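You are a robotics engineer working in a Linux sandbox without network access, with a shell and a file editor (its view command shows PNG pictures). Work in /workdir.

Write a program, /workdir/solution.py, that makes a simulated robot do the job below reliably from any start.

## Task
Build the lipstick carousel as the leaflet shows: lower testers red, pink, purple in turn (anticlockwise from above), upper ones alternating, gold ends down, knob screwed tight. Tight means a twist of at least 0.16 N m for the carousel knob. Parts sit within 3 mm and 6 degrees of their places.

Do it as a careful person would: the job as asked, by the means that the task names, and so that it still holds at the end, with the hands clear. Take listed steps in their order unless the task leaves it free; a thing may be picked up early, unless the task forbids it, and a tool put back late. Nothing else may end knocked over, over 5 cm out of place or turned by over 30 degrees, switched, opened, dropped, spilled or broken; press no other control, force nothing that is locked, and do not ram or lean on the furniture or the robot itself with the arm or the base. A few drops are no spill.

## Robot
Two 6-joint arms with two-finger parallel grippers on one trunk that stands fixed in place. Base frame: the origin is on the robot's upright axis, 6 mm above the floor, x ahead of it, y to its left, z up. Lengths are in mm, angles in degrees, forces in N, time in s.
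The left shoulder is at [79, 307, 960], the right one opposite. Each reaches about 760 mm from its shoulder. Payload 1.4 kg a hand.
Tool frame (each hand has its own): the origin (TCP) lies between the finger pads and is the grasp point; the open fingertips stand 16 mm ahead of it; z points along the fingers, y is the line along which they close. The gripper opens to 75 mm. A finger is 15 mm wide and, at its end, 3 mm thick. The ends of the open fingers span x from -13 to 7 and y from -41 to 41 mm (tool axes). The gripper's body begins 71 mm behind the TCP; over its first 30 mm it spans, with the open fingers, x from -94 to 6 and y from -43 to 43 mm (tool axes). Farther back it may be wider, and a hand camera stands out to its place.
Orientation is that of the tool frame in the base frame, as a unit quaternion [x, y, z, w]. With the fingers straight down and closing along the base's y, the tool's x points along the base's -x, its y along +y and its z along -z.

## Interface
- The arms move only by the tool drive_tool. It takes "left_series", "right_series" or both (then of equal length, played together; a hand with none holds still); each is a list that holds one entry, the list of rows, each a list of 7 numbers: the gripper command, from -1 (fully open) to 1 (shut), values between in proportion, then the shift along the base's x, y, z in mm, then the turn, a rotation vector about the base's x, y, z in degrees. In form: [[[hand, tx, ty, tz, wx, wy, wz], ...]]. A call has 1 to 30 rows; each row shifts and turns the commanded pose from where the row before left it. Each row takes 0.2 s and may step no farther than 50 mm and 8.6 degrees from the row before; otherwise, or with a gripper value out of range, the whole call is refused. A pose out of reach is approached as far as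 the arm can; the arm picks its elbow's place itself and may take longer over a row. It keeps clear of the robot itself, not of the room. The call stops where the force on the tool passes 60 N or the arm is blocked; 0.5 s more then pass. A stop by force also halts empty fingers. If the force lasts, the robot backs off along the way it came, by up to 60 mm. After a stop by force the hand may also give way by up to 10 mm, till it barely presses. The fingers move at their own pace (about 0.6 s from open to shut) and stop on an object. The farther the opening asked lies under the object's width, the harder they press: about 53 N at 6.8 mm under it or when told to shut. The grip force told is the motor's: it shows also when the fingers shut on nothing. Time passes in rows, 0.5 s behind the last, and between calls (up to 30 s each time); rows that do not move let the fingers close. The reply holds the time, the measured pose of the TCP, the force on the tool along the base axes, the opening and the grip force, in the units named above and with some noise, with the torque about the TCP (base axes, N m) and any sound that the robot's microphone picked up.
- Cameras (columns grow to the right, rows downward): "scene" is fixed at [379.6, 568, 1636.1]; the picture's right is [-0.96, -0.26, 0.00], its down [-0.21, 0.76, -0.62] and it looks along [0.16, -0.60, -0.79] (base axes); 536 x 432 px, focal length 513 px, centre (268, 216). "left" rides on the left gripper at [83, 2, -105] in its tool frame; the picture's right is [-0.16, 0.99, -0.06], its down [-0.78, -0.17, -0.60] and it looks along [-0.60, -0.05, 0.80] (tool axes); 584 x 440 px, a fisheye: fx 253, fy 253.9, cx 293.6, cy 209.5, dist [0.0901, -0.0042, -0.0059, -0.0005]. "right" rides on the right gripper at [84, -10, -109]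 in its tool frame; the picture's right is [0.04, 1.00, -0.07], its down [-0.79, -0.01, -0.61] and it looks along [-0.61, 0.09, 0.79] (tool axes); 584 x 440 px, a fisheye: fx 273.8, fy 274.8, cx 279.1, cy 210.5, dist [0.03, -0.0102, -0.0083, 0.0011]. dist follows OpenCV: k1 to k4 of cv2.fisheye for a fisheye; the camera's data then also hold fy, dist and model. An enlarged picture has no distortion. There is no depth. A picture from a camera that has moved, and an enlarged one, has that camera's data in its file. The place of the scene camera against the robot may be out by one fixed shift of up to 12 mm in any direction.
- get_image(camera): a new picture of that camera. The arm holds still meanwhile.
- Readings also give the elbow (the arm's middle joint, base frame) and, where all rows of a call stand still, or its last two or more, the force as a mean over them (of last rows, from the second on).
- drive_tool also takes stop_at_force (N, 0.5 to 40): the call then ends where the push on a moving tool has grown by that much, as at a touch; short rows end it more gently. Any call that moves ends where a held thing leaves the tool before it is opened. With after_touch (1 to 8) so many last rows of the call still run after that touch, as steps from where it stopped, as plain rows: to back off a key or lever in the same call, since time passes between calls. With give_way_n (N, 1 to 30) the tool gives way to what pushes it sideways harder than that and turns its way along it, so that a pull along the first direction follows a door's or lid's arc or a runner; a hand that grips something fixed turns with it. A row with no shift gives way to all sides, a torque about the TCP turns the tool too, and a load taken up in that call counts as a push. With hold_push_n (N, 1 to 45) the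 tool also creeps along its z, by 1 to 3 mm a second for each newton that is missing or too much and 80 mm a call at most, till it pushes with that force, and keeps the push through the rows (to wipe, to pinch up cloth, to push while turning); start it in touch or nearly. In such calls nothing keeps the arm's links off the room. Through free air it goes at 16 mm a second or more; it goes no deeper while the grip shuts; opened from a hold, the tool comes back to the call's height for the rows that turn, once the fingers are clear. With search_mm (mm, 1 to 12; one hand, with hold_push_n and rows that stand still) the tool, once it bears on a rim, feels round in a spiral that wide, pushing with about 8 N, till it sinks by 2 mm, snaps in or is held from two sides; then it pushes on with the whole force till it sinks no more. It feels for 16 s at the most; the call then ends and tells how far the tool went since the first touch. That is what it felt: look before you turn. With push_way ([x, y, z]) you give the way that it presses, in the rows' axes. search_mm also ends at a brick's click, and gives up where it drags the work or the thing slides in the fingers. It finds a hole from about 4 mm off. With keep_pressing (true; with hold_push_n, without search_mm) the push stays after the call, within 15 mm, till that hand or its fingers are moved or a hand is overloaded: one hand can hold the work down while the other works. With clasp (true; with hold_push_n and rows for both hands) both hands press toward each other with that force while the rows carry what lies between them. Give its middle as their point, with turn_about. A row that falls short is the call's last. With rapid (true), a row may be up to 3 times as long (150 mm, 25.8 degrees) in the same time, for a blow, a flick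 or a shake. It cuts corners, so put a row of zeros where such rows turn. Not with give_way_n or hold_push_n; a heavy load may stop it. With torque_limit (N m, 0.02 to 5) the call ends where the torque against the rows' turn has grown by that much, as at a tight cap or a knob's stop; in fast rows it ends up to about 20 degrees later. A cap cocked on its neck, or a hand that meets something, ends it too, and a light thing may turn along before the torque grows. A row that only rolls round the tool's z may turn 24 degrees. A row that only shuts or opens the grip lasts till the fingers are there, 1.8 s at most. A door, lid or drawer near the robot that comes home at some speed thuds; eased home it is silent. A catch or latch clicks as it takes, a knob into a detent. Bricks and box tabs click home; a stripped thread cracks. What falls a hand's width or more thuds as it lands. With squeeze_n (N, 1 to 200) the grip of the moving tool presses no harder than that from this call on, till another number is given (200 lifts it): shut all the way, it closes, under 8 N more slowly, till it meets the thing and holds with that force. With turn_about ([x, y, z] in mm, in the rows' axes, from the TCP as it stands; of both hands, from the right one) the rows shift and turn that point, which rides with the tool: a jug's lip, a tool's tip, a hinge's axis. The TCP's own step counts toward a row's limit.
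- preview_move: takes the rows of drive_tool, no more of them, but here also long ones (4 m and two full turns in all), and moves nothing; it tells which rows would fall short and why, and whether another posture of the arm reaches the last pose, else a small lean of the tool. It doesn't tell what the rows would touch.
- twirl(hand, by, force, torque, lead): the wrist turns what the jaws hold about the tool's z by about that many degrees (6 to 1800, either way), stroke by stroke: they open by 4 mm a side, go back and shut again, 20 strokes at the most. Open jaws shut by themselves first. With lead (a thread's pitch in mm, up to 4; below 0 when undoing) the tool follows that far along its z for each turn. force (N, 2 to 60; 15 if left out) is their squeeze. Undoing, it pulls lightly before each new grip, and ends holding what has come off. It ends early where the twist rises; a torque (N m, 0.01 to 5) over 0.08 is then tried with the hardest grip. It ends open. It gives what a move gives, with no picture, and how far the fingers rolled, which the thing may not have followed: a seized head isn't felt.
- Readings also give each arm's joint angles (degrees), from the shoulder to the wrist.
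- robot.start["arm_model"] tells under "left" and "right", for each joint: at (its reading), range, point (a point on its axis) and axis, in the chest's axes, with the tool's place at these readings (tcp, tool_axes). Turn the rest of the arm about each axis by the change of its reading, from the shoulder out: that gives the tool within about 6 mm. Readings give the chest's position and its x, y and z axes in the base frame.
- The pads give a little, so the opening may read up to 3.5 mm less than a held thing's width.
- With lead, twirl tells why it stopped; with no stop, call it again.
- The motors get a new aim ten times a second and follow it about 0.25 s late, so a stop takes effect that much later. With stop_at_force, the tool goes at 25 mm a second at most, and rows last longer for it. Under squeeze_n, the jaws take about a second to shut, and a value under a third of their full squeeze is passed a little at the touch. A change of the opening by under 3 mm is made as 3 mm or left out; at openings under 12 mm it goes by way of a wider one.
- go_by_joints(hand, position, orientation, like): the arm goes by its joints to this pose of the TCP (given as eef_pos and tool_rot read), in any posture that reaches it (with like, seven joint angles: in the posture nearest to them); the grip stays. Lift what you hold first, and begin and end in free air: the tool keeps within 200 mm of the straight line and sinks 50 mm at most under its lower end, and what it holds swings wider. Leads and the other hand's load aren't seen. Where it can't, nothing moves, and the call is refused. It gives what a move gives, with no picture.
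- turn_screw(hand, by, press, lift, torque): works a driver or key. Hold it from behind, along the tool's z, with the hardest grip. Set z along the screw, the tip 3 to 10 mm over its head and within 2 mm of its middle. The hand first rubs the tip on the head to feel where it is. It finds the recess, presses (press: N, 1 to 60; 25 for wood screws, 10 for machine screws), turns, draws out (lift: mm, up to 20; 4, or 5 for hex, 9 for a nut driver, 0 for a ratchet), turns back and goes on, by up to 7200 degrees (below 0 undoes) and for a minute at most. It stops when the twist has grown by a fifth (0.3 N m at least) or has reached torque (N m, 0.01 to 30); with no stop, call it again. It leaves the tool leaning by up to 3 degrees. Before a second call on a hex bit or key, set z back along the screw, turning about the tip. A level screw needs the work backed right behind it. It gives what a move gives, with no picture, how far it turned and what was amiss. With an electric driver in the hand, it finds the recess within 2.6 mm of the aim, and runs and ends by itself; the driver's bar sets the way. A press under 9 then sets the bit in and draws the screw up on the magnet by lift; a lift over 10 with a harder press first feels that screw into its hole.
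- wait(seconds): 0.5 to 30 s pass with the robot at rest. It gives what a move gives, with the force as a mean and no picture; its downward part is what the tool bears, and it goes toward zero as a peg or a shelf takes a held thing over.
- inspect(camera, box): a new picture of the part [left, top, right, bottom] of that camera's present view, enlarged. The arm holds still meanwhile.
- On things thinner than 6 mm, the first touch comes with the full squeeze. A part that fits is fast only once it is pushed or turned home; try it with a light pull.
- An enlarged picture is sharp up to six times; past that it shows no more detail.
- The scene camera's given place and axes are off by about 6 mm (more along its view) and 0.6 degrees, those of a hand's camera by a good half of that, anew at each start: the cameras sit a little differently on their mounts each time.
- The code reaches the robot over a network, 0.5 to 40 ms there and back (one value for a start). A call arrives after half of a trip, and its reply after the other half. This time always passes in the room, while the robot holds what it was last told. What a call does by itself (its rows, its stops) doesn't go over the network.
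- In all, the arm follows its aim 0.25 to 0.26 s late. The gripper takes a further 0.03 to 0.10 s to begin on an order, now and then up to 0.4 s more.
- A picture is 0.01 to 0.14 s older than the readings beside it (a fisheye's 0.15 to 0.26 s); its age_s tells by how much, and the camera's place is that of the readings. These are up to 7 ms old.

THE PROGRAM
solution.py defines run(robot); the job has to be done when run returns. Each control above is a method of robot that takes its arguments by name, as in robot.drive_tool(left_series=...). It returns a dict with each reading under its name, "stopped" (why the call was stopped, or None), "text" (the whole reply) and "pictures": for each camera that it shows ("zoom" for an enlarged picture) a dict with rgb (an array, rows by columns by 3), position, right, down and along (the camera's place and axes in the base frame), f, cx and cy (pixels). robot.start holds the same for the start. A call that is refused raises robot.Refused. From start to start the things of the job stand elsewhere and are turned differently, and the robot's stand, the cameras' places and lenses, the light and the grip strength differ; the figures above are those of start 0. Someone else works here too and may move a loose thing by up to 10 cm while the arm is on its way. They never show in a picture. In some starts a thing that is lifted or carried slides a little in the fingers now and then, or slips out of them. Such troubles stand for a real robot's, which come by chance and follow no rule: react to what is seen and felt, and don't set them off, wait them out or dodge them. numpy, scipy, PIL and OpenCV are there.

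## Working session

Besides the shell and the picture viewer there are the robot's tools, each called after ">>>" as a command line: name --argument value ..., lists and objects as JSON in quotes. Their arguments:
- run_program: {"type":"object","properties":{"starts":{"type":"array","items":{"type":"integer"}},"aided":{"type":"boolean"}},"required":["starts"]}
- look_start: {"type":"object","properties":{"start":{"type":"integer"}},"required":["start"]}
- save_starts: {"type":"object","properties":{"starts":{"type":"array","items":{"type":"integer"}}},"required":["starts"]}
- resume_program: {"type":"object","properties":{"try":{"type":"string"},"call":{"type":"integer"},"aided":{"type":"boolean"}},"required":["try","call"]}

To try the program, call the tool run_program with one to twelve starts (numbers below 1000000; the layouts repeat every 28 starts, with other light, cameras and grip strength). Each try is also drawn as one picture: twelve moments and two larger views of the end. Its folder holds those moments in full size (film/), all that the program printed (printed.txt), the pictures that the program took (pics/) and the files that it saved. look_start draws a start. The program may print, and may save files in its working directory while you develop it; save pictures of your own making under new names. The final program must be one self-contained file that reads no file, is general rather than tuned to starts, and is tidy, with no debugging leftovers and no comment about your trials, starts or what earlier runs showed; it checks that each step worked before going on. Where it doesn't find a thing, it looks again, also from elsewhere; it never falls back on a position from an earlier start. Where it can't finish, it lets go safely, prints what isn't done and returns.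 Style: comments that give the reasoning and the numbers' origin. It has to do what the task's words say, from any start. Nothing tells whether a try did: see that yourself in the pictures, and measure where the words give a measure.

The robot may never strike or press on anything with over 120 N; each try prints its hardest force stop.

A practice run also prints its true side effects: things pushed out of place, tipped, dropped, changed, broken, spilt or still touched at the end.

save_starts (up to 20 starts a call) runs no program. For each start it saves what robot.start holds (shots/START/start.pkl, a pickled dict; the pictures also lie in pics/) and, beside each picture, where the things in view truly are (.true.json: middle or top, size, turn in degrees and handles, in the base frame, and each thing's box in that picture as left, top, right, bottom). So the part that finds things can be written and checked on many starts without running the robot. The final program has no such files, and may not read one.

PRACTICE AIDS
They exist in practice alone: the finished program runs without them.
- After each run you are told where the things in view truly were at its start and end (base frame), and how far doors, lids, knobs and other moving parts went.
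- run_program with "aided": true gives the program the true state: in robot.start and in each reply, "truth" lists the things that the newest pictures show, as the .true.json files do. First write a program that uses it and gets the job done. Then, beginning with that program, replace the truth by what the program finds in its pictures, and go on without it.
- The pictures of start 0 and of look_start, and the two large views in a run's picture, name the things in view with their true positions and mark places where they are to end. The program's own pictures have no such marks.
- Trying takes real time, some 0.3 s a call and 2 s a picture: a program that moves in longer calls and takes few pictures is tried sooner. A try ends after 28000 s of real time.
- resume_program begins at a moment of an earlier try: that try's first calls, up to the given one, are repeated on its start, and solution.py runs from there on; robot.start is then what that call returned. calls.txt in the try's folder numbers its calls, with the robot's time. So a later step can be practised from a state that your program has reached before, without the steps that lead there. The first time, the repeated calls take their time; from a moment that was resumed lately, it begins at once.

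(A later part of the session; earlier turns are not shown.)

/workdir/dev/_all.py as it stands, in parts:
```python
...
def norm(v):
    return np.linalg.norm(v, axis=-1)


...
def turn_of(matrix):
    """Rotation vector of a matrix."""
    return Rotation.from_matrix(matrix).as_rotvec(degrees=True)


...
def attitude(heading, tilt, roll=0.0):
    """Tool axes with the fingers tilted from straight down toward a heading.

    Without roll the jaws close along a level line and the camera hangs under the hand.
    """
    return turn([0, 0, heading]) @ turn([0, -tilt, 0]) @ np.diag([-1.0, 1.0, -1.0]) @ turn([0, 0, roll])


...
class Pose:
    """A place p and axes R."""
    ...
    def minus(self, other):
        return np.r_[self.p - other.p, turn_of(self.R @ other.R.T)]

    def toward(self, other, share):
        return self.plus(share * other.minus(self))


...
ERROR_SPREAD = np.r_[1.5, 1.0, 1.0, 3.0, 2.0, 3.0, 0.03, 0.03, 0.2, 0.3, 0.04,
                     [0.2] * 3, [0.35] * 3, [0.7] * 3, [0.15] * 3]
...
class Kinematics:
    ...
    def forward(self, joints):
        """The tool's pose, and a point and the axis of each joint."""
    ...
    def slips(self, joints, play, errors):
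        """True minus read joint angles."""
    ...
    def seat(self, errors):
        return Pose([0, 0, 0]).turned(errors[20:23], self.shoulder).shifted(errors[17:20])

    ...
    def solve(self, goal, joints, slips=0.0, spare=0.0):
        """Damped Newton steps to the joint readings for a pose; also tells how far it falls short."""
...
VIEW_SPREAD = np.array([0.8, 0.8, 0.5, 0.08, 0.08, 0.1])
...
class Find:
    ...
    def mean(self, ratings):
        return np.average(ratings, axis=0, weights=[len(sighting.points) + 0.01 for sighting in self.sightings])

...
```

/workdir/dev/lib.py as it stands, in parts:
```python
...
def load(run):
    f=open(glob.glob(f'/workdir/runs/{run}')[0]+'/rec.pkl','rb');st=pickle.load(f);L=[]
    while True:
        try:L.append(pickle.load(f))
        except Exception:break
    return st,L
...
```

```bash
cd /workdir && cat src/60_bench.py; cat dev/build.sh dev/hooks.py dev/rec.py dev/lib.py
```

```text
# --------------------------------------------------------------------------
# The bench: what stands where
# --------------------------------------------------------------------------

LARGE_PARTS = [(kind, None) for kind in ("large plate", "small plate", "drum")]
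SMALL_PARTS = ([("tester", colour) for colour in 2 * CAP_COLOURS]
               + [(kind, None) for kind in ("spacer", "knob", "ring", "ring")])
BODY_PAINTS = {"foot": "maroon", "large plate": "cream", "small plate": "cream", "drum": "maroon", "spacer": "maroon",
               "knob": "gold", "ring": "steel"}
RACK_FLOOR = 4.0
SURE, LIKELY = 0.6, 0.42
# Lookout posts (x, y outward, z, heading inward, tilt).  Near the middle they clear the
# post on a counter of ordinary height; together they vary every joint, for the calibration.
LOOKOUTS = [(300, 330, 1040, 25, 15), (400, 150, 1030, 30, 15), (400, 90, 1030, 0, 22), (450, 130, 1030, 15, 40),
            (450, 240, 1030, -20, 22), (450, 400, 1000, 10, 20), (520, 380, 950, 50, 25), (560, 320, 930, 70, 32),
            (590, 310, 930, 25, 28)]


class Bench:
    def __init__(self, robot):
        self.arms = self.left, self.right = Arm(robot, "left"), Arm(robot, "right")
        self.left.other, self.right.other = self.right, self.left
        self.parts = []
        self.scale, self.table = 1.0, 740.0     # first guesses; both are measured in the survey

    def tour(self):
        views = []
        for arm in self.arms:
            for x, y, z, heading, tilt in LOOKOUTS:
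                arm.follow([Pose([x, arm.sign * y, z], attitude(-arm.sign * heading, tilt))])
                views.append(arm.look(arm.camera.out([[-0.9, -0.25, 1], [0.9, -0.25, 1]])))
            arm.follow([Pose([300, arm.sign * 400, 1000], attitude(0, 15))])
        return views

    def place_views(self, views):
        for view in views:
            arm = view.arm
            tool = arm.kin.truth(view.reading)
            view.expected = view.pose = tool @ arm.mount()
            view.hands[0] = HandAt(arm.shape, tool, view.reading.opening)

    def fit_arms(self, views, finds):
        sightings = [sighting for find in finds for sighting in find.sightings]
        for find in finds:
            for sighting in find.sightings:
                sighting.part = find.original
        for slack in (300, 30, 6, 3, 2, 1.5):
            if slack < 5:
                for sighting in sightings:
                    sighting.trace()
                    sighting.match(slack)
            calibrate(self, sightings, slack)
        note('calib', len(sightings), np.array([v.pose.minus(v.arm.kin.truth(v.reading) @ v.arm.mount()) for v in views]).std(0), np.mean([s.share() for s in sightings]), 100 * self.scale, self.table)  #D
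        self.last = sightings  #D
        self.nu = [v.pose.minus(v.arm.kin.truth(v.reading) @ v.arm.mount()) for v in views]  #D
        self.place_views(views)

    def find_foot(self, views):
        """The foot is by far the thickest maroon patch; seen from all sides, it calibrates the arms."""
        places = []
        for view in views:
            depth = cv2.distanceTransform(cv2.medianBlur(np.uint8(view.paint("maroon") > 0.5), 9), cv2.DIST_L2, 3)
            _, thickness, _, pixel = cv2.minMaxLoc(depth)
            place = view.on_level(pixel, self.table)
            if thickness * view.pose.into(place)[2] / view.f > 25:
                places.append(place)
        if len(places) < 4:
            raise Trouble("the carousel's foot is not to be seen")
        self.foot = Part("foot", Pose(np.median(places, axis=0)), self.scale)
        self.parts.append(self.foot)
        for shift, angle in ((14, 2.5), (3, 0.6)):
            finds = [Find([view], self.foot, Belief(self.foot.pose, shift, shift, angle, angle, view.expected.p))
                     for view in views]
            least = 0.85 * np.median([find.edges for find in finds])
            self.fit_arms(views, [find for find in finds if find.edges > least])

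    def likely_places(self, part, views, others, most):
        """Places on the counter where the views agree on the part's paint, the likeliest first."""
        paint = part.colour or BODY_PAINTS[part.kind]
        xs, ys = np.arange(330, 850, 4.0), np.arange(-560, 560, 4.0)
        grid = np.stack(np.meshgrid(xs, ys, part.badge[2], indexing="ij"), axis=-1)[:, :, 0]
        votes, voters = np.zeros(grid.shape[:2]), np.full(grid.shape[:2], 0.3)
        for view in views:
            pixels = view.project(grid)
            suits = view.pick(view.paint(paint), pixels)
            # A view in which a (black) finger is in the way has no say.
            weight = view.covers(pixels) * np.maximum(1 - view.pick(view.paint("black"), pixels), suits)
            weight = weight * (300 / norm(grid - view.pose.p)).clip(0, 1) ** 2
            votes, voters = votes + weight * suits, voters + weight
        size = min(part.radius, 50) / 4
        votes = ndimage.gaussian_filter(votes / voters, 0.5 * size) - 0.5 * ndimage.gaussian_filter(votes / voters, 1.5 * size)
        peaks = (votes == ndimage.maximum_filter(votes, int(2 * size) + 1)) & (votes > 0.05)
        places = grid[peaks][np.argsort(-votes[peaks])]
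        for other in others:
            places = places[other.distance(places - part.badge + part.pose.p + 5 * part.axis) > 2]
        return places[:most]

    def best_views(self, part, views, others, most):
        """The views that show most of a part."""
        cloud, others = thinned(part.cloud(), 30), [other for other in others if other is not part]
        worth = [view.sees(cloud, others).mean() ** 2 * view.f / norm(part.middle - view.pose.p) for view in views]
        return [views[i] for i in np.argsort(worth)[::-1][:most] if worth[i] > 0.1]

    def search(self, part, views, others):
        """Seeks a part all over the counter, in the attitude and at the height that it has; gives the best find."""
        finds = []
        for place in self.likely_places(part, views, others, 6):
            trial = part.at(part.pose.shifted(place - part.badge))
            chosen = self.best_views(trial, views, others, 3)
            if len(part.shape.cups):
                spins = np.arange(0, 360 / len(part.shape.cups), 15)
                trial = max((Find(chosen[:1], part, Belief(trial.pose.plus([0, 0, 0, 0, 0, spin]), 8, 0.5, 0, 5), others)
                             for spin in spins), key=lambda find: find.score).part
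            finds.append(Find(chosen, part, Belief(trial.pose, 4, 0.8, 0, spin_of(part, 3)), others))
            if finds[-1].score > SURE:
                break
        return max(finds, key=lambda find: find.score, default=None)

    def find_parts(self, views, wanted):
        """Gives those that it did not find."""
        missing = []
        for kind, colour in wanted:
            part = Part(kind, Pose([0, 0, self.table]), self.scale, colour)
            if colour:
                part.pose, part.sunk = part.pose.shifted(RACK_FLOOR * self.scale * UP), 16.0
            find = self.search(part, views, self.parts)
            note('search', part, find and (find.part.pose.p, find.edges, find.fit, find.paints, find.score))  #D
            if find and find.score > LIKELY:
                self.parts.append(find.part)
            else:
                missing.append((kind, colour))
        return missing

    def recalibrate(self, views):
        finds = [Find([view], part, Belief(part.pose, 1.8, 1.2, 0, spin_of(part, 1)), self.parts) for part in self.parts
                 for view in self.best_views(part, views, self.parts, 3 if part.colour else 18 if part.radius > 50 else 6)]
        self.fit_arms(views, [find for find in finds if find.edges > 0.5 and find.fit > 0.55])

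    def find_clutter(self, views):
        """Points just over the counter, away from the kit, behind which hardly a view shows bare counter."""
        points = box(np.arange(400, 740, 6), np.arange(-520, 520, 6), self.table + np.array([7, 14, 21, 28]))
        bare, filled = np.zeros(len(points)), np.zeros(len(points))
        for view in views:
            pixels = view.project(points)
            _, saturation, brightness = view.pick(view.hsv(), pixels).T
            pale = (saturation < 0.35) & (brightness > 0.6)
            bare += view.covers(pixels) & pale
            filled += view.covers(pixels) & (saturation > 0.35)
        points = points[(bare < 1) & (filled >= 3)]
        for part in self.parts:
            points = points[part.distance(points) > 14]
        self.clutter = points

    def survey(self, views):
        for arm in self.arms:
            own = [view for view in views if view.arm is arm]
            balance_colours(arm, own, self.table)
            find_mount(arm, own)
        self.place_views(views)
        self.find_foot(views)
        missing = []
        for wanted in (LARGE_PARTS, SMALL_PARTS):
            missing = self.find_parts(views, missing + wanted)
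            self.recalibrate(views)
        missing = self.find_parts(views, missing)
        self.parts += [Part("socket", Pose(np.r_[part.pose.p[:2], self.table]), self.scale)
                       for part in self.parts if part.colour]
        self.find_clutter(views)


#!/bin/bash
# usage: build.sh [extra files...]  -> dev solution with recorder ; build.sh final
cd /workdir
if [ "$1" = final ]; then cat src/[0-9]*.py | grep -v '#D$' > solution.py; else cat src/[0-9]*.py dev/hooks.py "$@" dev/rec.py > solution.py; fi
python -c "import ast;ast.parse(open('solution.py').read())" && wc -l solution.py


# ---------------- development hooks (not in the final program) ----------------
_LOG = [None]
def _fmt(a):
    if isinstance(a, (float, np.floating)): return '%.2f' % a
    if isinstance(a, Pose): return '<%s h%.1f t%.1f>' % (np.round(a.p, 1), heading_of(a.R), tilt_of(a.R))
    if isinstance(a, (tuple, list)): return '(' + ' '.join(map(_fmt, a)) + ')'
    if isinstance(a, np.ndarray): return '[' + ' '.join('%.2f' % v for v in a.ravel()) + ']'
    return str(a)
def note(*a):
    r = globals().get('REC')
    if _LOG[0] is not False: print(('%d:' % r.n) if r else '', *map(_fmt, a), file=_LOG[0], flush=True)
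def draw(view,sightings,text='',k=1,gamma=0.75):
    im=cv2.resize((255*(view.rgb[:,:,::-1]/255)**gamma).astype(np.uint8),None,fx=k,fy=k,interpolation=cv2.INTER_CUBIC)
    for s in sightings:
        if not len(s.points) or s.view is not view: continue
        px=view.project(s.places());ok=(s.strength>0)&(np.abs(s.misses())<1.8*s.tolerance)
        for p,o in zip(px,ok): cv2.circle(im,tuple(int(v) for v in np.clip(((p+.5)*k-.5)*16,-1e6,1e6)),18,(0,255,0) if o else (255,80,0),-1,cv2.LINE_AA,4)
    im=np.ascontiguousarray(im[::-1,::-1])
    cv2.putText(im,text,(3,20),0,0.7,(0,0,0),4);cv2.putText(im,text,(3,20),0,0.7,(0,255,255),2)
    return im
def show(tag, views, sightings):
    r = globals().get('REC')
    if r:
        for i, v in enumerate(views):
            cv2.imwrite('d_%04d_%d_%s.jpg' % (r.n, i, tag.replace(' ', '_')), draw(v, sightings, '%d %s' % (r.n, tag)))


# ---------------- development recorder (not in the final program) ----------------
import pickle as _pk, time as _tm, traceback as _tb
np.set_printoptions(precision=2, suppress=True, linewidth=170)
class _Rec:
    def __init__(s, robot):
        s._r = robot; s.start = robot.start; s.Refused = robot.Refused; s.n = 0
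        s.f = open('rec.pkl', 'wb'); _pk.dump(dict(robot.start), s.f); s.last = robot.start
    def __getattr__(s, name):
        fn = getattr(s._r, name)
        def call(**k):
            r = fn(**k); s.n += 1
            if name != 'inspect': s.last = r
            _pk.dump((name, k, dict(r)), s.f); s.f.flush()
            return r
        return call
_run = run
def run(robot):
    global REC
    _LOG[0] = open('log.txt', 'w'); REC = _Rec(robot); t = _tm.time(); c = _tm.process_time()
    try: _run(REC)
    except Exception: print(_tb.format_exc())
    print('calls', REC.n, 'real %.0f cpu %.0f clock %s' % (_tm.time() - t, _tm.process_time() - c, REC.last['clock']))
import os
os.environ['OPENBLAS_NUM_THREADS']='1'
import glob,os,sys
_src=''.join(open(f).read() for f in sorted(glob.glob('/workdir/src/[0-9]*.py'))+['/workdir/dev/hooks.py'])
if open('/workdir/dev/_all.py').read()!=_src:
    _t='/workdir/dev/_all%d'%os.getpid();open(_t,'w').write(_src);os.replace(_t,'/workdir/dev/_all.py')
from _all import *
import _all as S
import pickle,json,time
np.set_printoptions(precision=2,suppress=True,linewidth=160)
def truth(s):
    T={}
    for c in('scene','left','right'):
        for t in json.load(open(f'/workdir/shots/{s}/pics/000_{c}.true.json'))['things']:
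            T[(t['name'],tuple(t['centre']))]=t
    return list(T.values())
def mont(ims,n,path='/workdir/dev/a.png',sz=None):
    H=max(i.shape[0] for i in ims);W=max(i.shape[1] for i in ims);o=[]
    for i in ims:
        c=np.zeros((H,W,3),np.uint8);c[:i.shape[0],:i.shape[1]]=i
        if sz: c=cv2.resize(c,(sz,sz*H//W),interpolation=cv2.INTER_AREA)
        o.append(c)
    while len(o)%n:o.append(np.zeros_like(o[0]))
    cv2.imwrite(path,np.vstack([np.hstack(o[i:i+n]) for i in range(0,len(o),n)]))
def rd_of(l,play=0):
    a=l['cam'];r=l['r'];return Reading(Pose(r[a+'_eef_pos'],Rotation.from_quat(r[a+'_tool_rot']).as_matrix()),np.array(r[a+'_joint angles'])[JOINTS],play,r[a+'_opening'])
def cam_of(p): return Pose(p['position'],turn(turn_of(np.c_[p['right'],p['down'],p['along']])))
def load(run):
    f=open(glob.glob(f'/workdir/runs/{run}')[0]+'/rec.pkl','rb');st=pickle.load(f);L=[]
    while True:
        try:L.append(pickle.load(f))
        except Exception:break
    return st,L
def survey_views(run,n=None):
    "rebuild the views of a recorded run"
    st,L=load(run)
    class R: start=st
    rb=R();B=Bench(rb);V=[]
    for name,k,r in L:
        if name=='inspect':
            if k['camera']=='scene': continue
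            rb.inspect=lambda **k:r;a=getattr(B,k['camera']);V.append(a.look(a.camera.out([[0,0,1]])))
            if len(V)==n:break
        else:
            for a in B.arms:a.read(r)
    return st,B,V
KN={'carousel foot':'foot','thrust ring':'ring','large carousel plate':'large plate','small carousel plate':'small plate','spacer tube':'spacer','sign drum':'drum','carousel knob':'knob'}
def tname(t): return KN.get(t['name'],t['name'].replace('lipstick ',''))
def compare(B,T,quiet=False):
    P=[];Q=[];miss=[]
    for t in T:
        c=[p for p in B.parts if str(p)==tname(t) and norm(p.middle-t['centre'])<32]
        if c:P.append(c[0].middle);Q.append(t['centre'])
        else: miss.append((tname(t),t['centre']))
    P=np.array(P);Q=np.array(Q);p=P-P.mean(0);q=Q-Q.mean(0);R=Rotation.align_vectors(p,q)[0];q=R.apply(q);k=(p*q).sum()/(q*q).sum()
    return f"shift {P.mean(0)-Q.mean(0)} turn {R.as_rotvec(degrees=True)} stretch {k:.4f} res {(p-k*q).std(0)} MISS {miss}"
```

```bash
cd /workdir && for f in t9 t11 t13 t14 t15 e3 m1; do echo "### $f"; cat dev/$f.py; done; ls runs; ls /tmp/*.pkl; tail -60 solution.py | head -40
```

```text
### t9
from lib import *
for s in map(int,sys.argv[1:]):
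    S._LOG[0]=open(f'/tmp/s{s}.txt','w')
    t0=time.time();st,B,V=survey_views(f'008_start{s}');B.survey(V)
    k=[p for p in B.parts if p.kind=='knob'][0]
    print(s,compare(B,st['truth']),'t',round(time.time()-t0),'scale ratio %.4f'%(B.scale*217.6/st['truth'][0]['size'][2]),len(B.parts),len(B.clutter),'knob',k.pose.p,norm(k.pose.p[:2]-[60,-300]).round())
    print('   outl',[(i,n) for i,n in enumerate(B.nu) if norm(n/VIEW_SPREAD)>3.5])
### t11
from lib import *
S._LOG[0]=False
for s in map(int,sys.argv[1:]):
    st,B,V=survey_views(f'008_start{s}');B.survey(V)
    for v,n in zip(V,B.nu): v.pose=v.expected=v.expected.plus(n);v.spread=VIEW_SPREAD*3
    ps=[p for p in B.parts if p.kind!='socket']
    ss=[Sighting(v,p,B.parts) for v in V for p in ps if v.covers(v.project(p.middle),-40) and v.pose.into(p.middle)[2]>50];ss=[q for q in ss if len(q.points)>12]
    for sl in (4,3,3,2,2,1.5,1.5):
        for q in ss:q.match(sl)
        calibrate(B,ss,sl)
    print(s,len(ss),compare(B,st['truth']),B.scale*217.6/st['truth'][0]['size'][2])
    nu=np.array([v.pose.minus(v.arm.kin.truth(v.reading)@v.arm.mount()) for v in V]);print(nu.std(0),nu[7],nu[16])
    pickle.dump([(a.side,a.seen_mount,a.kin,[(v.reading,v.pose) for v in V if v.arm is a]) for a in B.arms],open(f'/tmp/vp{s}.pkl','wb'))
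### t13
from lib import *
G={28:([5.28,18.14,2.16],2.37),30:([-11.07,-4.67,1.05],-.42),37:([-8.63,9.45,1.64],1.07)}
for s in (28,30,37):
  c=np.mean([t['centre'] for t in load(f'008_start{s}')[0]['truth']],0);W=Pose([0,0,0]).turned([0,0,G[s][1]],c).shifted(G[s][0]).inverse()
  for side,m,K,VV in pickle.load(open(f'/tmp/vp{s}.pkl','rb')):
    if (s,side) not in((28,'right'),(30,'right'),(37,'left'),(28,'left')):continue
    e=K.errors;print(s,side,(W@K.seat(e)).out(K.shoulder)-K.shoulder)
    for rd,vp in VV: print('  ',(W@vp@m.turned(e[14:17],5*UP).inverse()).minus(K.forward(rd.joints)[0]))
### t14
from lib import *
S._LOG[0]=False;ERROR_SPREAD[17:20]=[8,4,4]
s=int(sys.argv[1]);st,B,V=survey_views(f'010_start{s}')
for i in(7,16):V[i].spread=VIEW_SPREAD*[6,4,4,1,1,1]
B.survey(V[:18]);B.place_views(V);ps=[p for p in B.parts if p.kind!='socket']
P=[];Q=[]
for t in st['truth']:
    c=[p for p in B.parts if str(p)==tname(t) and norm(p.middle-t['centre'])<32];P.append(c[0].middle);Q.append(t['centre'])
P=np.array(P);Q=np.array(Q);R=Rotation.align_vectors(Q-Q.mean(0),P-P.mean(0))[0].as_matrix();W=Pose(Q.mean(0)-R@P.mean(0),R)
print(compare(B,st['truth']));out=[]
for v in V:
    ss=[Sighting(v,p,B.parts) for p in ps if v.covers(v.project(p.middle),-40) and v.pose.into(p.middle)[2]>50];ss=[q for q in ss if len(q.points)>12]
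    g=np.c_[box(np.arange(-20,21,1.),np.arange(-12,13,1.),np.arange(-8,9,1.5))];g=np.c_[g,0*g]
    r=sum(q.scorer(20)(g)[0] for q in ss);v.pose=v.expected=v.expected.shifted(-g[np.argmax(r),:3]);v.spread=VIEW_SPREAD*5
    for sl in(4,3,2,2,1.5):
        for q in ss:q.match(sl)
        adjust(ss,{q.part:Belief(q.part.pose,1e-3,1e-3) for q in ss},sl)
    out.append((v.arm.side,v.reading,W@v.pose@v.arm.mount().inverse(),np.mean([q.share() for q in ss])));v._paints={};v._hsv=v.field=v.dx=v.dy=v.boost=None
pickle.dump(({a.side:a.kin for a in B.arms},W,out),open(f'/tmp/w{s}.pkl','wb'))
### t15
from lib import *
for s,side in((28,'right'),(37,'left')):
    KK,W,out=pickle.load(open(f'/tmp/w{s}.pkl','rb'));K=KK[side];G=W@K.seat(K.errors);print(s,K.errors[:11],G.out(K.shoulder)-K.shoulder,turn_of(G.R))
    for sd,rd,T,sh in [o for o in out if o[0]==side][9:]:
        print(rd.joints[[0,2]].round(),T.minus(W@K.truth(rd)),K.solve(T,rd.joints,spare=-30)[0]-rd.joints,round(sh,2))
### e3
def run(robot):
    B=Bench(robot);B.tour()
    for a in B.arms:
        def go(q):
            a.drive(between([a.command,a.kin.forward(np.array(q,float))[0]],25,6));a.drive([a.command]*2)
            a.look(a.camera.out([[-0.9, -0.25, 1], [0.9, -0.25, 1]]))
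        for j in (90,75,62,52,46,41,36,31,26,21,16,24,33,44,57): go([-8,48+(39-j)/2,j,70+(39-j)/2,60,-70])
        go([-8,20,70,60,89,-6])
        for j in (80,62,52,45,38,31,24,18,34,70): go([24,30+(52-j)/2,j,62+(52-j)/2,89,-6])
        a.follow([Pose([300, a.sign * 400, 1050], attitude(0, 15))])
### m1
import pickle,cv2,numpy as np,json
for g in range(0,28,12):
    ims=[]
    for s in range(g,min(g+12,28)):
        d=pickle.load(open(f'shots/{s}/start.pkl','rb'))
        im=d['pictures']['scene']['rgb'][:,:,::-1].copy()
        im=cv2.resize(im,(536,432))
        cv2.putText(im,str(s),(5,25),0,0.9,(0,255,255),2)
        ims.append(im)
    while len(ims)%4: ims.append(np.zeros_like(ims[0]))
    cv2.imwrite(f'dev/all{g}.png',np.vstack([np.hstack(ims[i:i+4]) for i in range(0,len(ims),4)]))
for s in range(28):
    d=pickle.load(open(f'shots/{s}/start.pkl','rb'))
    T={}
    for c in('scene','left','right'):
        for t in json.load(open(f'shots/{s}/pics/000_{c}.true.json'))['things']:
            T[(t['name'],tuple(t['centre']))]=t
    p=d['pictures']['scene']
    print(s,p['position'],p['f'],p['rgb'].shape,d['pictures']['left']['rgb'].shape,'L',d['left_eef_pos'],'R',d['right_eef_pos'])
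    print('   ',[(k[0].replace('carousel ','')[:6],[int(x) for x in k[1][:2]],[int(x) for x in t['size'][1:]]) + ((t['tilt'],) if t['tilt'] else ()) for k,t in T.items() if 'tester' not in k[0]], sum('tester' in k[0] for k in T), min(t['foot_top_z'][0] for t in T.values()))
002_start1
004_start4
005_start4
006_start4
006_start9
007_start4
008_start28
008_start29
008_start30
008_start33
008_start37
008_start44
008_start52
008_start54
009_start28
009_start29
010_start28
010_start37
/tmp/vp28.pkl
/tmp/vp29.pkl
/tmp/vp30.pkl
/tmp/vp33.pkl
/tmp/vp37.pkl
/tmp/vp44.pkl
/tmp/vp52.pkl
/tmp/vp54.pkl
/tmp/w28.pkl
/tmp/w37.pkl

# ---------------- development hooks (not in the final program) ----------------
_LOG = [None]
def _fmt(a):
    if isinstance(a, (float, np.floating)): return '%.2f' % a
    if isinstance(a, Pose): return '<%s h%.1f t%.1f>' % (np.round(a.p, 1), heading_of(a.R), tilt_of(a.R))
    if isinstance(a, (tuple, list)): return '(' + ' '.join(map(_fmt, a)) + ')'
    if isinstance(a, np.ndarray): return '[' + ' '.join('%.2f' % v for v in a.ravel()) + ']'
    return str(a)
def note(*a):
    r = globals().get('REC')
    if _LOG[0] is not False: print(('%d:' % r.n) if r else '', *map(_fmt, a), file=_LOG[0], flush=True)
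def draw(view,sightings,text='',k=1,gamma=0.75):
    im=cv2.resize((255*(view.rgb[:,:,::-1]/255)**gamma).astype(np.uint8),None,fx=k,fy=k,interpolation=cv2.INTER_CUBIC)
    for s in sightings:
        if not len(s.points) or s.view is not view: continue
        px=view.project(s.places());ok=(s.strength>0)&(np.abs(s.misses())<1.8*s.tolerance)
        for p,o in zip(px,ok): cv2.circle(im,tuple(int(v) for v in np.clip(((p+.5)*k-.5)*16,-1e6,1e6)),18,(0,255,0) if o else (255,80,0),-1,cv2.LINE_AA,4)
    im=np.ascontiguousarray(im[::-1,::-1])
    cv2.putText(im,text,(3,20),0,0.7,(0,0,0),4);cv2.putText(im,text,(3,20),0,0.7,(0,255,255),2)
    return im
def show(tag, views, sightings):
    r = globals().get('REC')
    if r:
        for i, v in enumerate(views):
            cv2.imwrite('d_%04d_%d_%s.jpg' % (r.n, i, tag.replace(' ', '_')), draw(v, sightings, '%d %s' % (r.n, tag)))
def run(robot):
    B=Bench(robot);B.tour()
    for a in B.arms:
        def go(q):
            a.drive(between([a.command,a.kin.forward(np.array(q,float))[0]],25,6));a.drive([a.command]*2)
            a.look(a.camera.out([[-0.9, -0.25, 1], [0.9, -0.25, 1]]))
        for j in (90,75,62,52,46,41,36,31,26,21,16,24,33,44,57): go([-8,48+(39-j)/2,j,70+(39-j)/2,60,-70])
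        go([-8,20,70,60,89,-6])
        for j in (80,62,52,45,38,31,24,18,34,70): go([24,30+(52-j)/2,j,62+(52-j)/2,89,-6])
        a.follow([Pose([300, a.sign * 400, 1050], attitude(0, 15))])


# ---------------- development recorder (not in the final program) ----------------
import pickle as _pk, time as _tm, traceback as _tb
```

View /workdir/start0/pics/000_scene.png

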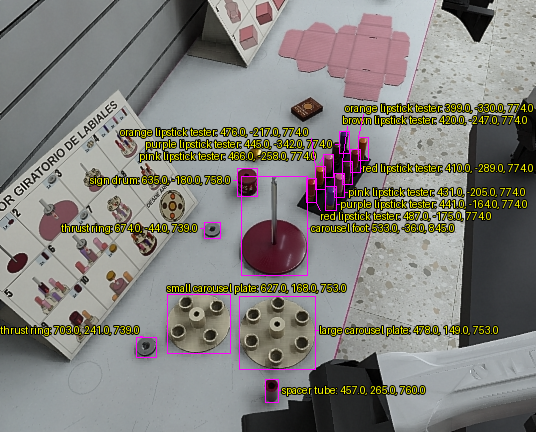

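```bash
cd /workdir/dev && python t15.py
```

```text
28 [ 0.97  0.14 -0.42 -3.45 -0.98  1.13  0.06  0.02  0.33  0.96  0.11] [-16.08  -0.84  -0.32] [ 0.13 -0.72 -1.42]
[-8. 91.] [ 0.07 -0.66  0.31  0.11 -0.06 -0.08] [-1.29 -3.58  4.39 -4.2  -1.33  0.63] 0.8
[-8. 76.] [-0.06 -0.39  0.26  0.1  -0.1   0.01] [-1.21 -3.93  5.43 -4.87 -1.33  0.62] 0.75
[-8. 64.] [-0.19 -0.82  0.73  0.09 -0.09 -0.05] [-1.21 -4.41  6.51 -5.44 -1.3   0.65] 0.75
[-8. 53.] [-0.41 -0.59  0.5   0.09 -0.04  0.03] [-1.19 -5.06  8.01 -6.18 -1.31  0.6 ] 0.74
[-8. 47.] [ 1.68 -0.57 -0.24  0.06  0.    0.04] [-1.09 -4.9   8.16 -6.46 -1.26  0.63] 0.76
[-8. 43.] [ 4.11 -1.   -0.93  0.07  0.15  0.03] [-0.98 -4.33  7.48 -6.2  -1.24  0.65] 0.72
[-8. 39.] [ 5.59  0.3  -1.73  0.08  0.19  0.21] [-0.91 -4.24  7.67 -6.42 -1.25  0.63] 0.72
[-8. 34.] [ 7.82  1.25 -2.68  0.08  0.26  0.32] [-0.76 -3.96  7.56 -6.54 -1.22  0.67] 0.71
[-8. 30.] [ 9.18  1.76 -3.15  0.08  0.36  0.37] [-0.68 -3.71  7.32 -6.45 -1.19  0.69] 0.72
[-8. 27.] [10.37  2.22 -3.44  0.06  0.39  0.38] [-0.59 -3.75  7.61 -6.7  -1.15  0.75] 0.76
[-8. 24.] [11.56  3.13 -3.91  0.05  0.43  0.49] [-0.52 -3.58  7.47 -6.69 -1.13  0.75] 0.73
[-8. 28.] [10.11  3.09 -3.89  0.1   0.44  0.47] [-0.57 -3.59  7.38 -6.58 -1.16  0.74] 0.71
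[-8. 35.] [ 7.11  2.99 -2.39  0.08  0.32  0.5 ] [-0.64 -4.02  7.56 -6.42 -1.21  0.65] 0.7
[-8. 45.] [ 2.8   2.21 -0.74  0.08  0.1   0.39] [-0.8  -4.66  7.95 -6.38 -1.26  0.61] 0.73
[-8. 58.] [ 0.16  2.25  0.64  0.09 -0.01  0.3 ] [-0.85 -4.61  7.09 -5.73 -1.27  0.67] 0.73
[-8. 71.] [ 0.22  0.63 -0.22 -0.03 -0.12  0.19] [-0.96 -4.2   5.25 -4.7  -1.57  0.61] 0.87
[24. 81.] [ 0.32 -0.64 -0.15  0.12 -0.1   0.12] [ 0.27 -3.84  4.45 -4.3  -0.45  1.61] 0.76
[24. 63.] [ 0.19 -0.   -0.16  0.08 -0.08  0.09] [ 0.34 -4.31  5.78 -5.07 -0.36  1.65] 0.73
[24. 53.] [ 0.08 -0.32  0.37  0.07 -0.08  0.05] [ 0.28 -4.85  6.9  -5.62 -0.36  1.64] 0.81
[24. 46.] [ 0.04 -0.19  0.08  0.04 -0.05  0.04] [ 0.29 -5.4   8.17 -6.29 -0.34  1.64] 0.8
[24. 39.] [ 2.31  0.6  -1.11  0.    0.03  0.12] [ 0.24 -5.41  8.86 -6.87 -0.41  1.55] 0.79
[24. 33.] [ 5.22  2.21 -2.01 -0.02  0.17  0.26] [ 0.26 -4.89  8.55 -6.92 -0.54  1.46] 0.79
[24. 27.] [ 7.66  3.02 -3.08 -0.02  0.29  0.39] [ 0.16 -4.81  9.02 -7.35 -0.71  1.33] 0.79
[24. 23.] [ 9.81  3.96 -3.28 -0.07  0.38  0.42] [ 0.15 -4.17  8.13 -7.   -0.73  1.3 ] 0.79
[24. 35.] [ 4.48  1.01 -1.67 -0.02  0.17  0.16] [ 0.22 -5.    8.57 -6.83 -0.53  1.48] 0.82
[24. 71.] [ 0.91 -1.53  0.1   0.08 -0.08 -0.1 ] [ 0.29 -4.    5.01 -4.63 -0.37  1.66] 0.78
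37 [-0.69 -0.14  0.47  3.57 -0.63 -0.86  0.08  0.03  0.49  0.98  0.11] [18.43 -0.08 -0.54] [ 0.37 -0.64 -0.6 ]
[-8. 91.] [ 1.12  0.13  0.78 -0.01 -0.22 -0.06] [ 0.28  3.84 -5.02  5.24 -0.02 -0.47] 0.76
[-8. 77.] [ 1.15 -0.33  0.78 -0.04 -0.27 -0.1 ] [ 0.29  4.39 -6.18  5.91 -0.06 -0.5 ] 0.71
[-8. 64.] [ 0.57 -0.63  1.06 -0.02 -0.32 -0.05] [ 0.32  5.05 -7.68  6.74 -0.03 -0.43] 0.73
[-8. 53.] [ 0.59  1.91  2.72 -0.48  0.2  -0.05] [ -0.14   7.89 -13.59  10.59  -0.53  -0.76] 0.64
[-8. 47.] [-2.85 -0.99 -0.65 -0.06 -0.13 -0.06] [ 0.3   6.05 -9.7   8.02 -0.05 -0.48] 0.73
[-8. 43.] [-3.46  1.35 -0.47 -0.63  0.39 -0.14] [ -0.18   9.18 -15.93  11.93  -0.69  -0.88] 0.67
[-8. 37.] [-6.92 -1.44 -3.02 -0.12  0.19 -0.15] [  0.23   6.78 -11.06   9.06  -0.11  -0.6 ] 0.72
[-8. 33.] [-8.61 -1.22 -3.73 -0.14  0.31 -0.13] [  0.19   7.54 -11.7   10.02  -0.13  -0.64] 0.71
[-8. 29.] [-10.15  -1.24  -4.8   -0.16   0.43  -0.14] [ 0.19  7.34 -7.69 10.03 -0.13 -0.66] 0.7
[-8. 26.] [-12.09   2.44   1.04  -0.24   0.76   0.07] [-0.24  9.91 -4.04 16.6  -0.24 -0.89] 0.57
[-8. 22.] [-12.9   -1.33  -6.55  -0.18   0.54  -0.05] [ 0.16  4.63 -0.69  7.35 -0.12 -0.59] 0.69
[-8. 28.] [-10.6    1.81  -3.25  -0.6    0.85  -0.03] [-0.27 10.09 -5.95 14.97 -0.6  -0.91] 0.64
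[-8. 35.] [-7.9  -0.61 -3.95 -0.11  0.32 -0.05] [  0.21   7.4  -12.23   9.74  -0.09  -0.61] 0.7
[-8. 45.] [-3.76 -0.02 -1.74 -0.09 -0.03 -0.04] [ 0.21  6.26 -9.98  8.26 -0.11 -0.6 ] 0.72
[-8. 58.] [ 0.1   0.64  0.05 -0.03 -0.27  0.09] [ 0.31  5.53 -8.51  7.16 -0.04 -0.45] 0.75
[-8. 71.] [ 1.74 -0.82 -0.27 -0.18 -0.12 -0.21] [ 0.48  4.78 -6.11  5.78 -0.39 -0.53] 0.71
[24. 81.] [ 0.62  0.48  0.66 -0.16 -0.13 -0.21] [-1.04  3.96 -4.45  5.18 -0.75 -2.01] 0.79
[24. 63.] [ 0.54  1.26  0.83 -0.21 -0.24 -0.1 ] [-1.01  4.61 -5.96  6.01 -0.69 -1.89] 0.76
[24. 53.] [ 0.34  1.65  0.81 -0.25 -0.29 -0.1 ] [-1.    5.25 -7.35  6.74 -0.71 -1.89] 0.78
[24. 46.] [-0.42  1.74  0.55 -0.28 -0.31 -0.16] [-1.    5.92 -8.81  7.5  -0.74 -1.91] 0.74
[24. 39.] [-2.73  2.58 -0.54 -0.32 -0.11 -0.06] [-0.91  6.34 -9.77  8.23 -0.77 -1.76] 0.75
[24. 33.] [-5.34  3.05 -2.04 -0.35  0.1  -0.02] [ -0.83   6.55 -10.24   8.69  -0.82  -1.63] 0.72
[24. 26.] [-8.88  3.63 -3.81 -0.4   0.34 -0.01] [-0.77  5.2  -3.84  7.73 -0.9  -1.49] 0.73
[24. 23.] [-10.15   2.52  -4.3   -0.42   0.4   -0.11] [-0.71  4.45 -1.47  7.05 -0.9  -1.41] 0.74
[24. 35.] [-5.13  1.25 -2.02 -0.33  0.06 -0.23] [-0.77  6.4  -9.82  8.38 -0.79 -1.67] 0.74
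[24. 70.] [ 0.09 -0.14  0.53 -0.21 -0.15 -0.26] [-0.87  4.29 -5.2   5.63 -0.72 -1.92] 0.77
```

```bash
cd /workdir/dev && cat > t16.py <<'E'
from lib import *
from scipy.optimize import least_squares
def kab(P,Q):
    R=Rotation.align_vectors(Q-Q.mean(0),P-P.mean(0))[0].as_matrix();return Pose(Q.mean(0)-R@P.mean(0),R)
def model(K,rd,e,cap,mode):
    q=rd.joints+K.slips(rd.joints,rd.play,e);T,pts,ax=K.forward(q);G=K.seat(e)
    l1,l2=norm(pts[2]-pts[1]),norm(pts[3]-pts[2]);b=np.radians(q[2]-13.8)
    d=lambda b:np.sqrt(l1*l1+l2*l2+2*l1*l2*np.cos(b))
    sr=norm(G.out(pts[3])-pts[1])-d(b)
    if mode==0: f=min(1,abs(d(b-np.sign(sr)*np.radians(cap))-d(b))/abs(sr))
    if mode==1: f=min(1,abs(d(b+1e-3)-d(b))*1e3*np.radians(cap)/abs(sr))
    if mode==2: f=min(1,np.sin(b)/np.sin(np.radians(cap*4)))
    return T.toward(G@T,f),f,sr
for s in (28,37):
  KK,W,out=pickle.load(open(f'/tmp/w{s}.pkl','rb'))
  for side in KK:
    K=KK[side];G=W@K.seat(K.errors);sg=1 if side=='left' else -1
    Q=[K.solve(Pose([x,sg*y,z],attitude(0,0)),K.zero) for x in(250,350,450) for y in (100,300,450) for z in(780,900)];Q=[q for q,m in Q if m<1]
    F=kab(np.array([K.forward(q+K.slips(q,0,K.errors))[0].p for q in Q]),np.array([K.forward(q)[0].p for q in Q]))
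    print(s,side,K.errors[:6],'G',G.out(K.shoulder)-K.shoulder,turn_of(G.R),'fit',F.out(K.shoulder)-K.shoulder,turn_of(F.R))
    O=[o for o in out if o[0]==side and o[3]>.68]
    for mode in(0,1,2):
        x0=np.r_[K.errors,9];x0[17:20]=G.out(K.shoulder)-K.shoulder;x0[20:23]=turn_of(G.R)
        def res(x): return np.r_[np.concatenate([o[2].minus(model(K,o[1],x,x[23],mode)[0])/VIEW_SPREAD for o in O]),(x-x0)/np.r_[ERROR_SPREAD[:17],5,5,5,1,1,1,5]]
        r=least_squares(res,x0,loss='soft_l1');R=(r.fun[:-24].reshape(-1,6)*VIEW_SPREAD)
        print('   ',mode,round(r.cost,1),len(O),R.std(0),r.x[17:],r.x[:6],np.round(model(K,O[-3][1],r.x,r.x[23],mode)[1:],2))
E
python t16.py
```

```text
28 left [-1.4   0.06  0.5   2.57 -0.36  1.7 ] G [12.17  1.75  0.89] [ 0.15 -0.63 -1.42] fit [12.82  1.86 -1.92] [-0.06 -0.83 -1.4 ]
    0 15.0 9 [0.59 0.76 0.48 0.1  0.05 0.05] [ 8.13  0.75  1.36  0.07 -0.28 -0.28  7.37] [-0.71 -0.07  0.41  2.   -0.56  1.22] [0.61 6.22]
    1 14.9 9 [0.48 0.82 0.52 0.1  0.05 0.05] [ 8.38  1.63  0.35  0.07 -0.38 -0.36  6.17] [-0.69  0.12  0.06  2.31 -0.54  1.33] [0.74 5.44]
    2 15.1 9 [0.57 0.74 0.48 0.1  0.05 0.05] [ 8.82  0.51  1.5   0.07 -0.31 -0.28  7.9 ] [-0.71 -0.17  0.66  1.9  -0.57  1.22] [0.56 6.86]
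28 right [ 0.97  0.14 -0.42 -3.45 -0.98  1.13] G [-16.08  -0.84  -0.32] [ 0.13 -0.72 -1.42] fit [-14.98  -1.31   0.3 ] [-0.04 -0.73 -1.46]
    0 55.9 35 [0.48 0.96 0.33 0.07 0.06 0.11] [-16.44  -1.15  -0.46   0.1   -0.77  -0.58   8.95] [ 0.06  0.35 -0.67 -3.23 -1.08  1.09] [  0.38 -12.05]
    1 61.2 35 [0.63 0.97 0.35 0.07 0.06 0.11] [-16.32  -0.83  -1.01   0.1   -0.72  -0.54  10.59] [-0.01  0.18 -0.73 -3.11 -1.08  1.06] [  0.3  -12.22]
    2 72.8 35 [0.93 1.01 0.4  0.06 0.06 0.11] [-16.24  -1.37  -1.39   0.13  -0.71  -0.5    8.74] [ 0.03  0.18 -0.87 -3.03 -1.01  1.1 ] [  0.26 -12.59]
37 left [-0.69 -0.14  0.47  3.57 -0.63 -0.86] G [18.43 -0.08 -0.54] [ 0.37 -0.64 -0.6 ] fit [16.68  0.11 -3.46] [-0.06 -1.06 -0.63]
    0 84.5 31 [0.92 1.48 0.42 0.09 0.09 0.08] [19.53  0.84  1.71  0.25 -0.8  -0.04 12.19] [-0.05 -0.11  1.42  2.89 -0.67 -0.86] [ 0.17 14.31]
    1 78.6 31 [0.54 1.54 0.41 0.1  0.09 0.08] [19.84  1.18  1.39  0.27 -0.93 -0.03  9.78] [-0.01  0.01  1.42  2.93 -0.71 -0.82] [ 0.3  14.17]
    2 93.0 31 [0.87 1.45 0.49 0.1  0.12 0.08] [20.15  0.15  2.1   0.23 -0.86 -0.06 11.91] [-0.15 -0.36  1.73  2.9  -0.71 -0.94] [ 0.27 15.2 ]
37 right [ 0.44 -0.27  0.22  1.17 -0.02  2.51] G [ 5.73 -1.08 -2.68] [ 0.1 -0.7 -0.6] fit [ 6.22 -2.07 -1.42] [ 0.07 -0.54 -0.39]
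    0 131.0 35 [0.95 0.33 1.08 0.14 0.19 0.14] [ 4.46 -2.29 -6.18  0.08 -0.71  0.52 10.76] [-0.6   0.28 -2.07  2.48 -0.1   2.62] [ 1.  -1.9]
    1 130.3 35 [0.96 0.34 1.07 0.14 0.17 0.14] [ 4.36 -2.17 -6.46  0.09 -0.73 -0.58  9.  ] [ 0.48  0.35 -2.18  2.58 -0.11  2.61] [ 1.   -2.12]
    2 143.7 35 [0.7  0.48 1.05 0.12 0.21 0.16] [ 3.49 -2.46 -2.16  0.01 -0.35  0.34 13.48] [-0.42  0.12 -1.9   1.55 -0.08  2.52] [0.17 0.14]
```

```bash
cd /workdir/dev && cat > t17.py <<'E'
from lib import *
from scipy.optimize import least_squares
def jac(K,q):
    T,p,a=K.forward(q);return T,np.vstack([np.radians(np.cross(a,T.p-p)).T,a.T])
def model(K,rd,e,cap,mode):
    sl=K.slips(rd.joints,rd.play,e);G=K.seat(e)
    q=rd.joints+(sl if mode in(1,3) else 0);T,J=jac(K,q);goal=G@T
    d=np.linalg.solve(J,goal.minus(T));f=min(1,cap/np.abs(d).max())
    if mode==4: T=K.forward(rd.joints+sl)[0];return T.toward(G@T,f)
    d*=f
    if mode>=2:
        for _ in range(2):
            T,J=jac(K,q+d);d=d+np.linalg.solve(J,goal.minus(T));d*=min(1,cap/np.abs(d).max())
    return K.forward(rd.joints+sl+d)[0]
for s,side in ((28,'right'),(37,'left')):
    KK,W,out=pickle.load(open(f'/tmp/w{s}.pkl','rb'))
    K=KK[side];G=W@K.seat(K.errors)
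    O=[o for o in out if o[0]==side and o[3]>.68]
    for mode in(0,1,2,4):
        x0=np.r_[K.errors,9];x0[17:20]=G.out(K.shoulder)-K.shoulder;x0[20:23]=turn_of(G.R)
        def res(x): return np.r_[np.concatenate([o[2].minus(model(K,o[1],x,x[23],mode))/VIEW_SPREAD for o in O]),(x-x0)/np.r_[ERROR_SPREAD[:17],5,5,5,1,1,1,5]]
        r=least_squares(res,x0,loss='soft_l1',max_nfev=25);R=(r.fun[:-24].reshape(-1,6)*VIEW_SPREAD)
        print(s,mode,round(r.cost,1),len(O),R.std(0),r.x[17:],r.x[:11])
        if mode==0: print(np.c_[[o[1].joints[2] for o in O],[o[1].play for o in O],R])
E
python t17.py
```

```text
28 0 67.4 35 [0.56 1.05 0.42 0.06 0.06 0.11] [-15.42  -0.89  -0.43   0.14  -0.77  -0.53   8.98] [ 0.01  0.32 -0.82 -3.08 -1.03  1.07  0.04  0.05  0.12  0.63  0.09]
[[98.07 -0.83  0.58 -0.32  1.43 -0.12  0.06  0.07]
 [69.62  1.   -0.19  0.05  0.1   0.05 -0.07  0.04]
 [67.69  0.92  0.05  0.57 -0.18 -0.12 -0.02  0.01]
 [90.97 -0.92 -0.96  1.04 -0.1  -0.05  0.06 -0.01]
 [70.53 -0.75 -0.52  0.9   0.2  -0.02 -0.1   0.24]
 [74.09 -0.22  0.26 -0.97 -0.7   0.13  0.05 -0.2 ]
 [59.32  1.   -0.15 -0.66 -0.02  0.01  0.01 -0.11]
 [39.7   1.   -0.94  1.21 -0.82 -0.23 -0.08 -0.09]
 [51.18  1.   -1.09  0.89 -0.09 -0.06 -0.16 -0.04]
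 [90.9   1.   -0.49 -0.78 -0.2   0.04 -0.   -0.14]
 [75.92  1.   -0.32 -0.52 -0.33  0.02 -0.03 -0.06]
 [63.76  0.78 -0.09 -0.94  0.17  0.01 -0.01 -0.11]
 [53.07  0.95  0.23 -0.81  0.11  0.01  0.06 -0.03]
 [47.38  0.64  0.25 -1.45  0.14 -0.    0.   -0.08]
 [43.01 -0.29  0.88 -2.31  0.12  0.02  0.08 -0.13]
 [38.82  0.53  0.59 -1.84 -0.    0.04  0.04 -0.02]
 [33.89  0.52  0.73 -1.65 -0.13  0.05  0.01  0.02]
 [30.35  0.55  0.59 -1.71  0.01  0.06  0.05  0.02]
 [26.56  0.43  0.14 -1.84  0.39  0.06 -0.   -0.01]
 [23.76  0.85  0.13 -1.5   0.43  0.05 -0.01  0.05]
 [28.02  1.    0.55 -0.88 -0.33  0.09  0.07  0.08]
 [34.98  1.    0.47  0.14 -0.02  0.05  0.08  0.2 ]
 [45.43  0.96  0.47  0.93 -0.04  0.02  0.06  0.23]
 [57.85  1.    0.54  2.06  0.13  0.01  0.08  0.24]
 [70.62 -0.5   0.03  1.06 -0.46 -0.01 -0.06  0.18]
 [80.81  0.89 -0.3  -0.35 -0.54  0.05 -0.07  0.1 ]
 [62.71  0.82 -0.12  0.47 -0.52 -0.   -0.03  0.08]
 [52.97  1.    0.09  0.26  0.16 -0.01 -0.01  0.03]
 [45.97  1.    0.13  0.46  0.2  -0.04  0.01  0.02]
 [38.94  1.   -0.82  0.1   0.19 -0.04 -0.06 -0.02]
 [32.96  0.82 -0.74  0.76  0.36 -0.03 -0.04  0.03]
 [27.03  1.   -1.1   0.52  0.41 -0.   -0.05  0.06]
 [23.07  1.   -0.83  0.79  0.97 -0.03 -0.04  0.02]
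 [35.01  0.3  -0.6  -0.02  0.35 -0.04 -0.01 -0.03]
 [70.58 -0.4   0.35 -0.89 -0.32  0.01 -0.04 -0.09]]
28 1 68.6 35 [0.54 1.11 0.43 0.07 0.06 0.11] [-15.16  -0.81   0.58   0.11  -0.7   -0.53   8.67] [ 0.    0.08 -0.35 -3.36 -1.06  1.08  0.04  0.03  0.15  0.72  0.08]
28 2 56.0 35 [0.51 0.95 0.36 0.06 0.06 0.11] [-16.13  -1.1   -0.19   0.13  -0.89  -0.64   8.43] [ 0.12  0.32 -0.39 -3.41 -1.06  1.07  0.05  0.02  0.17  0.78  0.09]
28 4 60.8 35 [0.62 0.97 0.34 0.07 0.06 0.11] [-16.49  -0.77  -1.19   0.11  -0.73  -0.56  10.5 ] [ 0.    0.28 -0.89 -3.03 -1.07  1.05  0.05  0.03  0.15  0.74  0.09]
37 0 71.7 31 [0.82 1.14 0.43 0.1  0.09 0.08] [20.8   1.17  1.21  0.24 -0.94 -0.03 11.92] [-0.01 -0.08  1.24  3.11 -0.66 -0.8   0.06  0.04  0.3   1.46  0.08]
[[97.53 -0.85 -1.95 -0.64  0.26  0.08  0.05  0.17]
 [69.65  0.88 -0.42  0.36 -0.05 -0.02  0.13 -0.03]
 [68.02  1.   -0.75  0.35 -0.42 -0.02  0.02 -0.01]
 [91.48 -0.87  0.22 -0.69 -0.6   0.49  0.27  0.22]
 [70.81 -1.    0.01 -0.99  0.15  0.05  0.1  -0.09]
 [74.38 -0.82  0.76 -0.12 -0.62 -0.05 -0.04 -0.09]
 [59.49  0.89 -0.13  0.3   1.31  0.13 -0.06  0.07]
 [39.79  0.93  0.2  -0.01 -0.61 -0.    0.04  0.12]
 [51.22  0.99 -0.91  0.35 -0.83  0.08  0.22  0.1 ]
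 [90.78  1.    0.62 -0.04  0.52  0.02 -0.09  0.02]
 [76.65  1.    0.55 -0.48  0.33 -0.01 -0.11 -0.02]
 [63.52  0.81  0.09 -0.77  0.54  0.01 -0.15  0.02]
 [47.46  0.7  -0.31 -1.    0.14  0.01 -0.07  0.01]
 [37.41  1.    0.44 -1.23  0.01  0.01  0.02 -0.08]
 [33.46  0.85  0.67 -0.99  0.2   0.02  0.05 -0.07]
 [29.45  0.66  1.07 -1.02  0.06  0.03  0.07 -0.09]
 [22.45  0.71  1.73 -1.   -0.04  0.06  0.03 -0.  ]
 [35.11  0.29  0.73 -0.55 -0.4   0.04  0.09 -0.01]
 [45.28  0.3  -0.03 -0.1  -0.47 -0.01 -0.03  0.01]
 [57.97 -0.55 -0.13  0.17 -0.45  0.   -0.09  0.12]
 [70.58  0.31  0.38 -1.18 -0.21 -0.03  0.09 -0.12]
 [80.71  1.   -0.15  0.06  0.3   0.04  0.06 -0.05]
 [62.81  0.83 -0.28  0.9   0.2  -0.   -0.02  0.06]
 [53.35  0.65 -0.33  1.21  0.22 -0.04 -0.06  0.06]
 [46.06  1.   -0.66  1.25  0.23 -0.07 -0.08  0.  ]
 [39.15  0.18  0.31  1.97  0.4  -0.07 -0.05  0.07]
 [33.26 -0.05  1.    2.49  0.13 -0.06 -0.01  0.08]
 [25.6  -0.01  1.79  3.18  0.   -0.06  0.02  0.07]
 [23.23  0.92  1.98  2.35  0.03 -0.07  0.01 -0.01]
 [35.29  1.    0.33  0.91 -0.26 -0.05  0.01 -0.09]
 [70.25  0.68 -0.74 -0.57 -0.02  0.    0.05 -0.11]]
37 1 72.5 31 [0.77 1.07 0.44 0.1  0.1  0.08] [20.73  1.47  1.43  0.26 -0.87 -0.06 11.73] [-0.01 -0.11  1.27  3.06 -0.7  -0.78  0.07  0.03  0.32  1.69  0.07]
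37 2 112.4 31 [1.19 1.73 0.53 0.1  0.16 0.08] [17.99  0.68  0.62  0.2  -0.81  0.   10.64] [-0.02  0.48  0.58  3.25 -0.58 -0.87  0.04  0.04  0.34  1.17  0.08]
37 4 78.0 31 [0.57 1.52 0.41 0.09 0.09 0.08] [19.76  1.05  1.58  0.26 -0.9  -0.03 10.31] [-0.03 -0.05  1.47  2.9  -0.7  -0.83  0.06  0.03  0.27  1.62  0.08]
```

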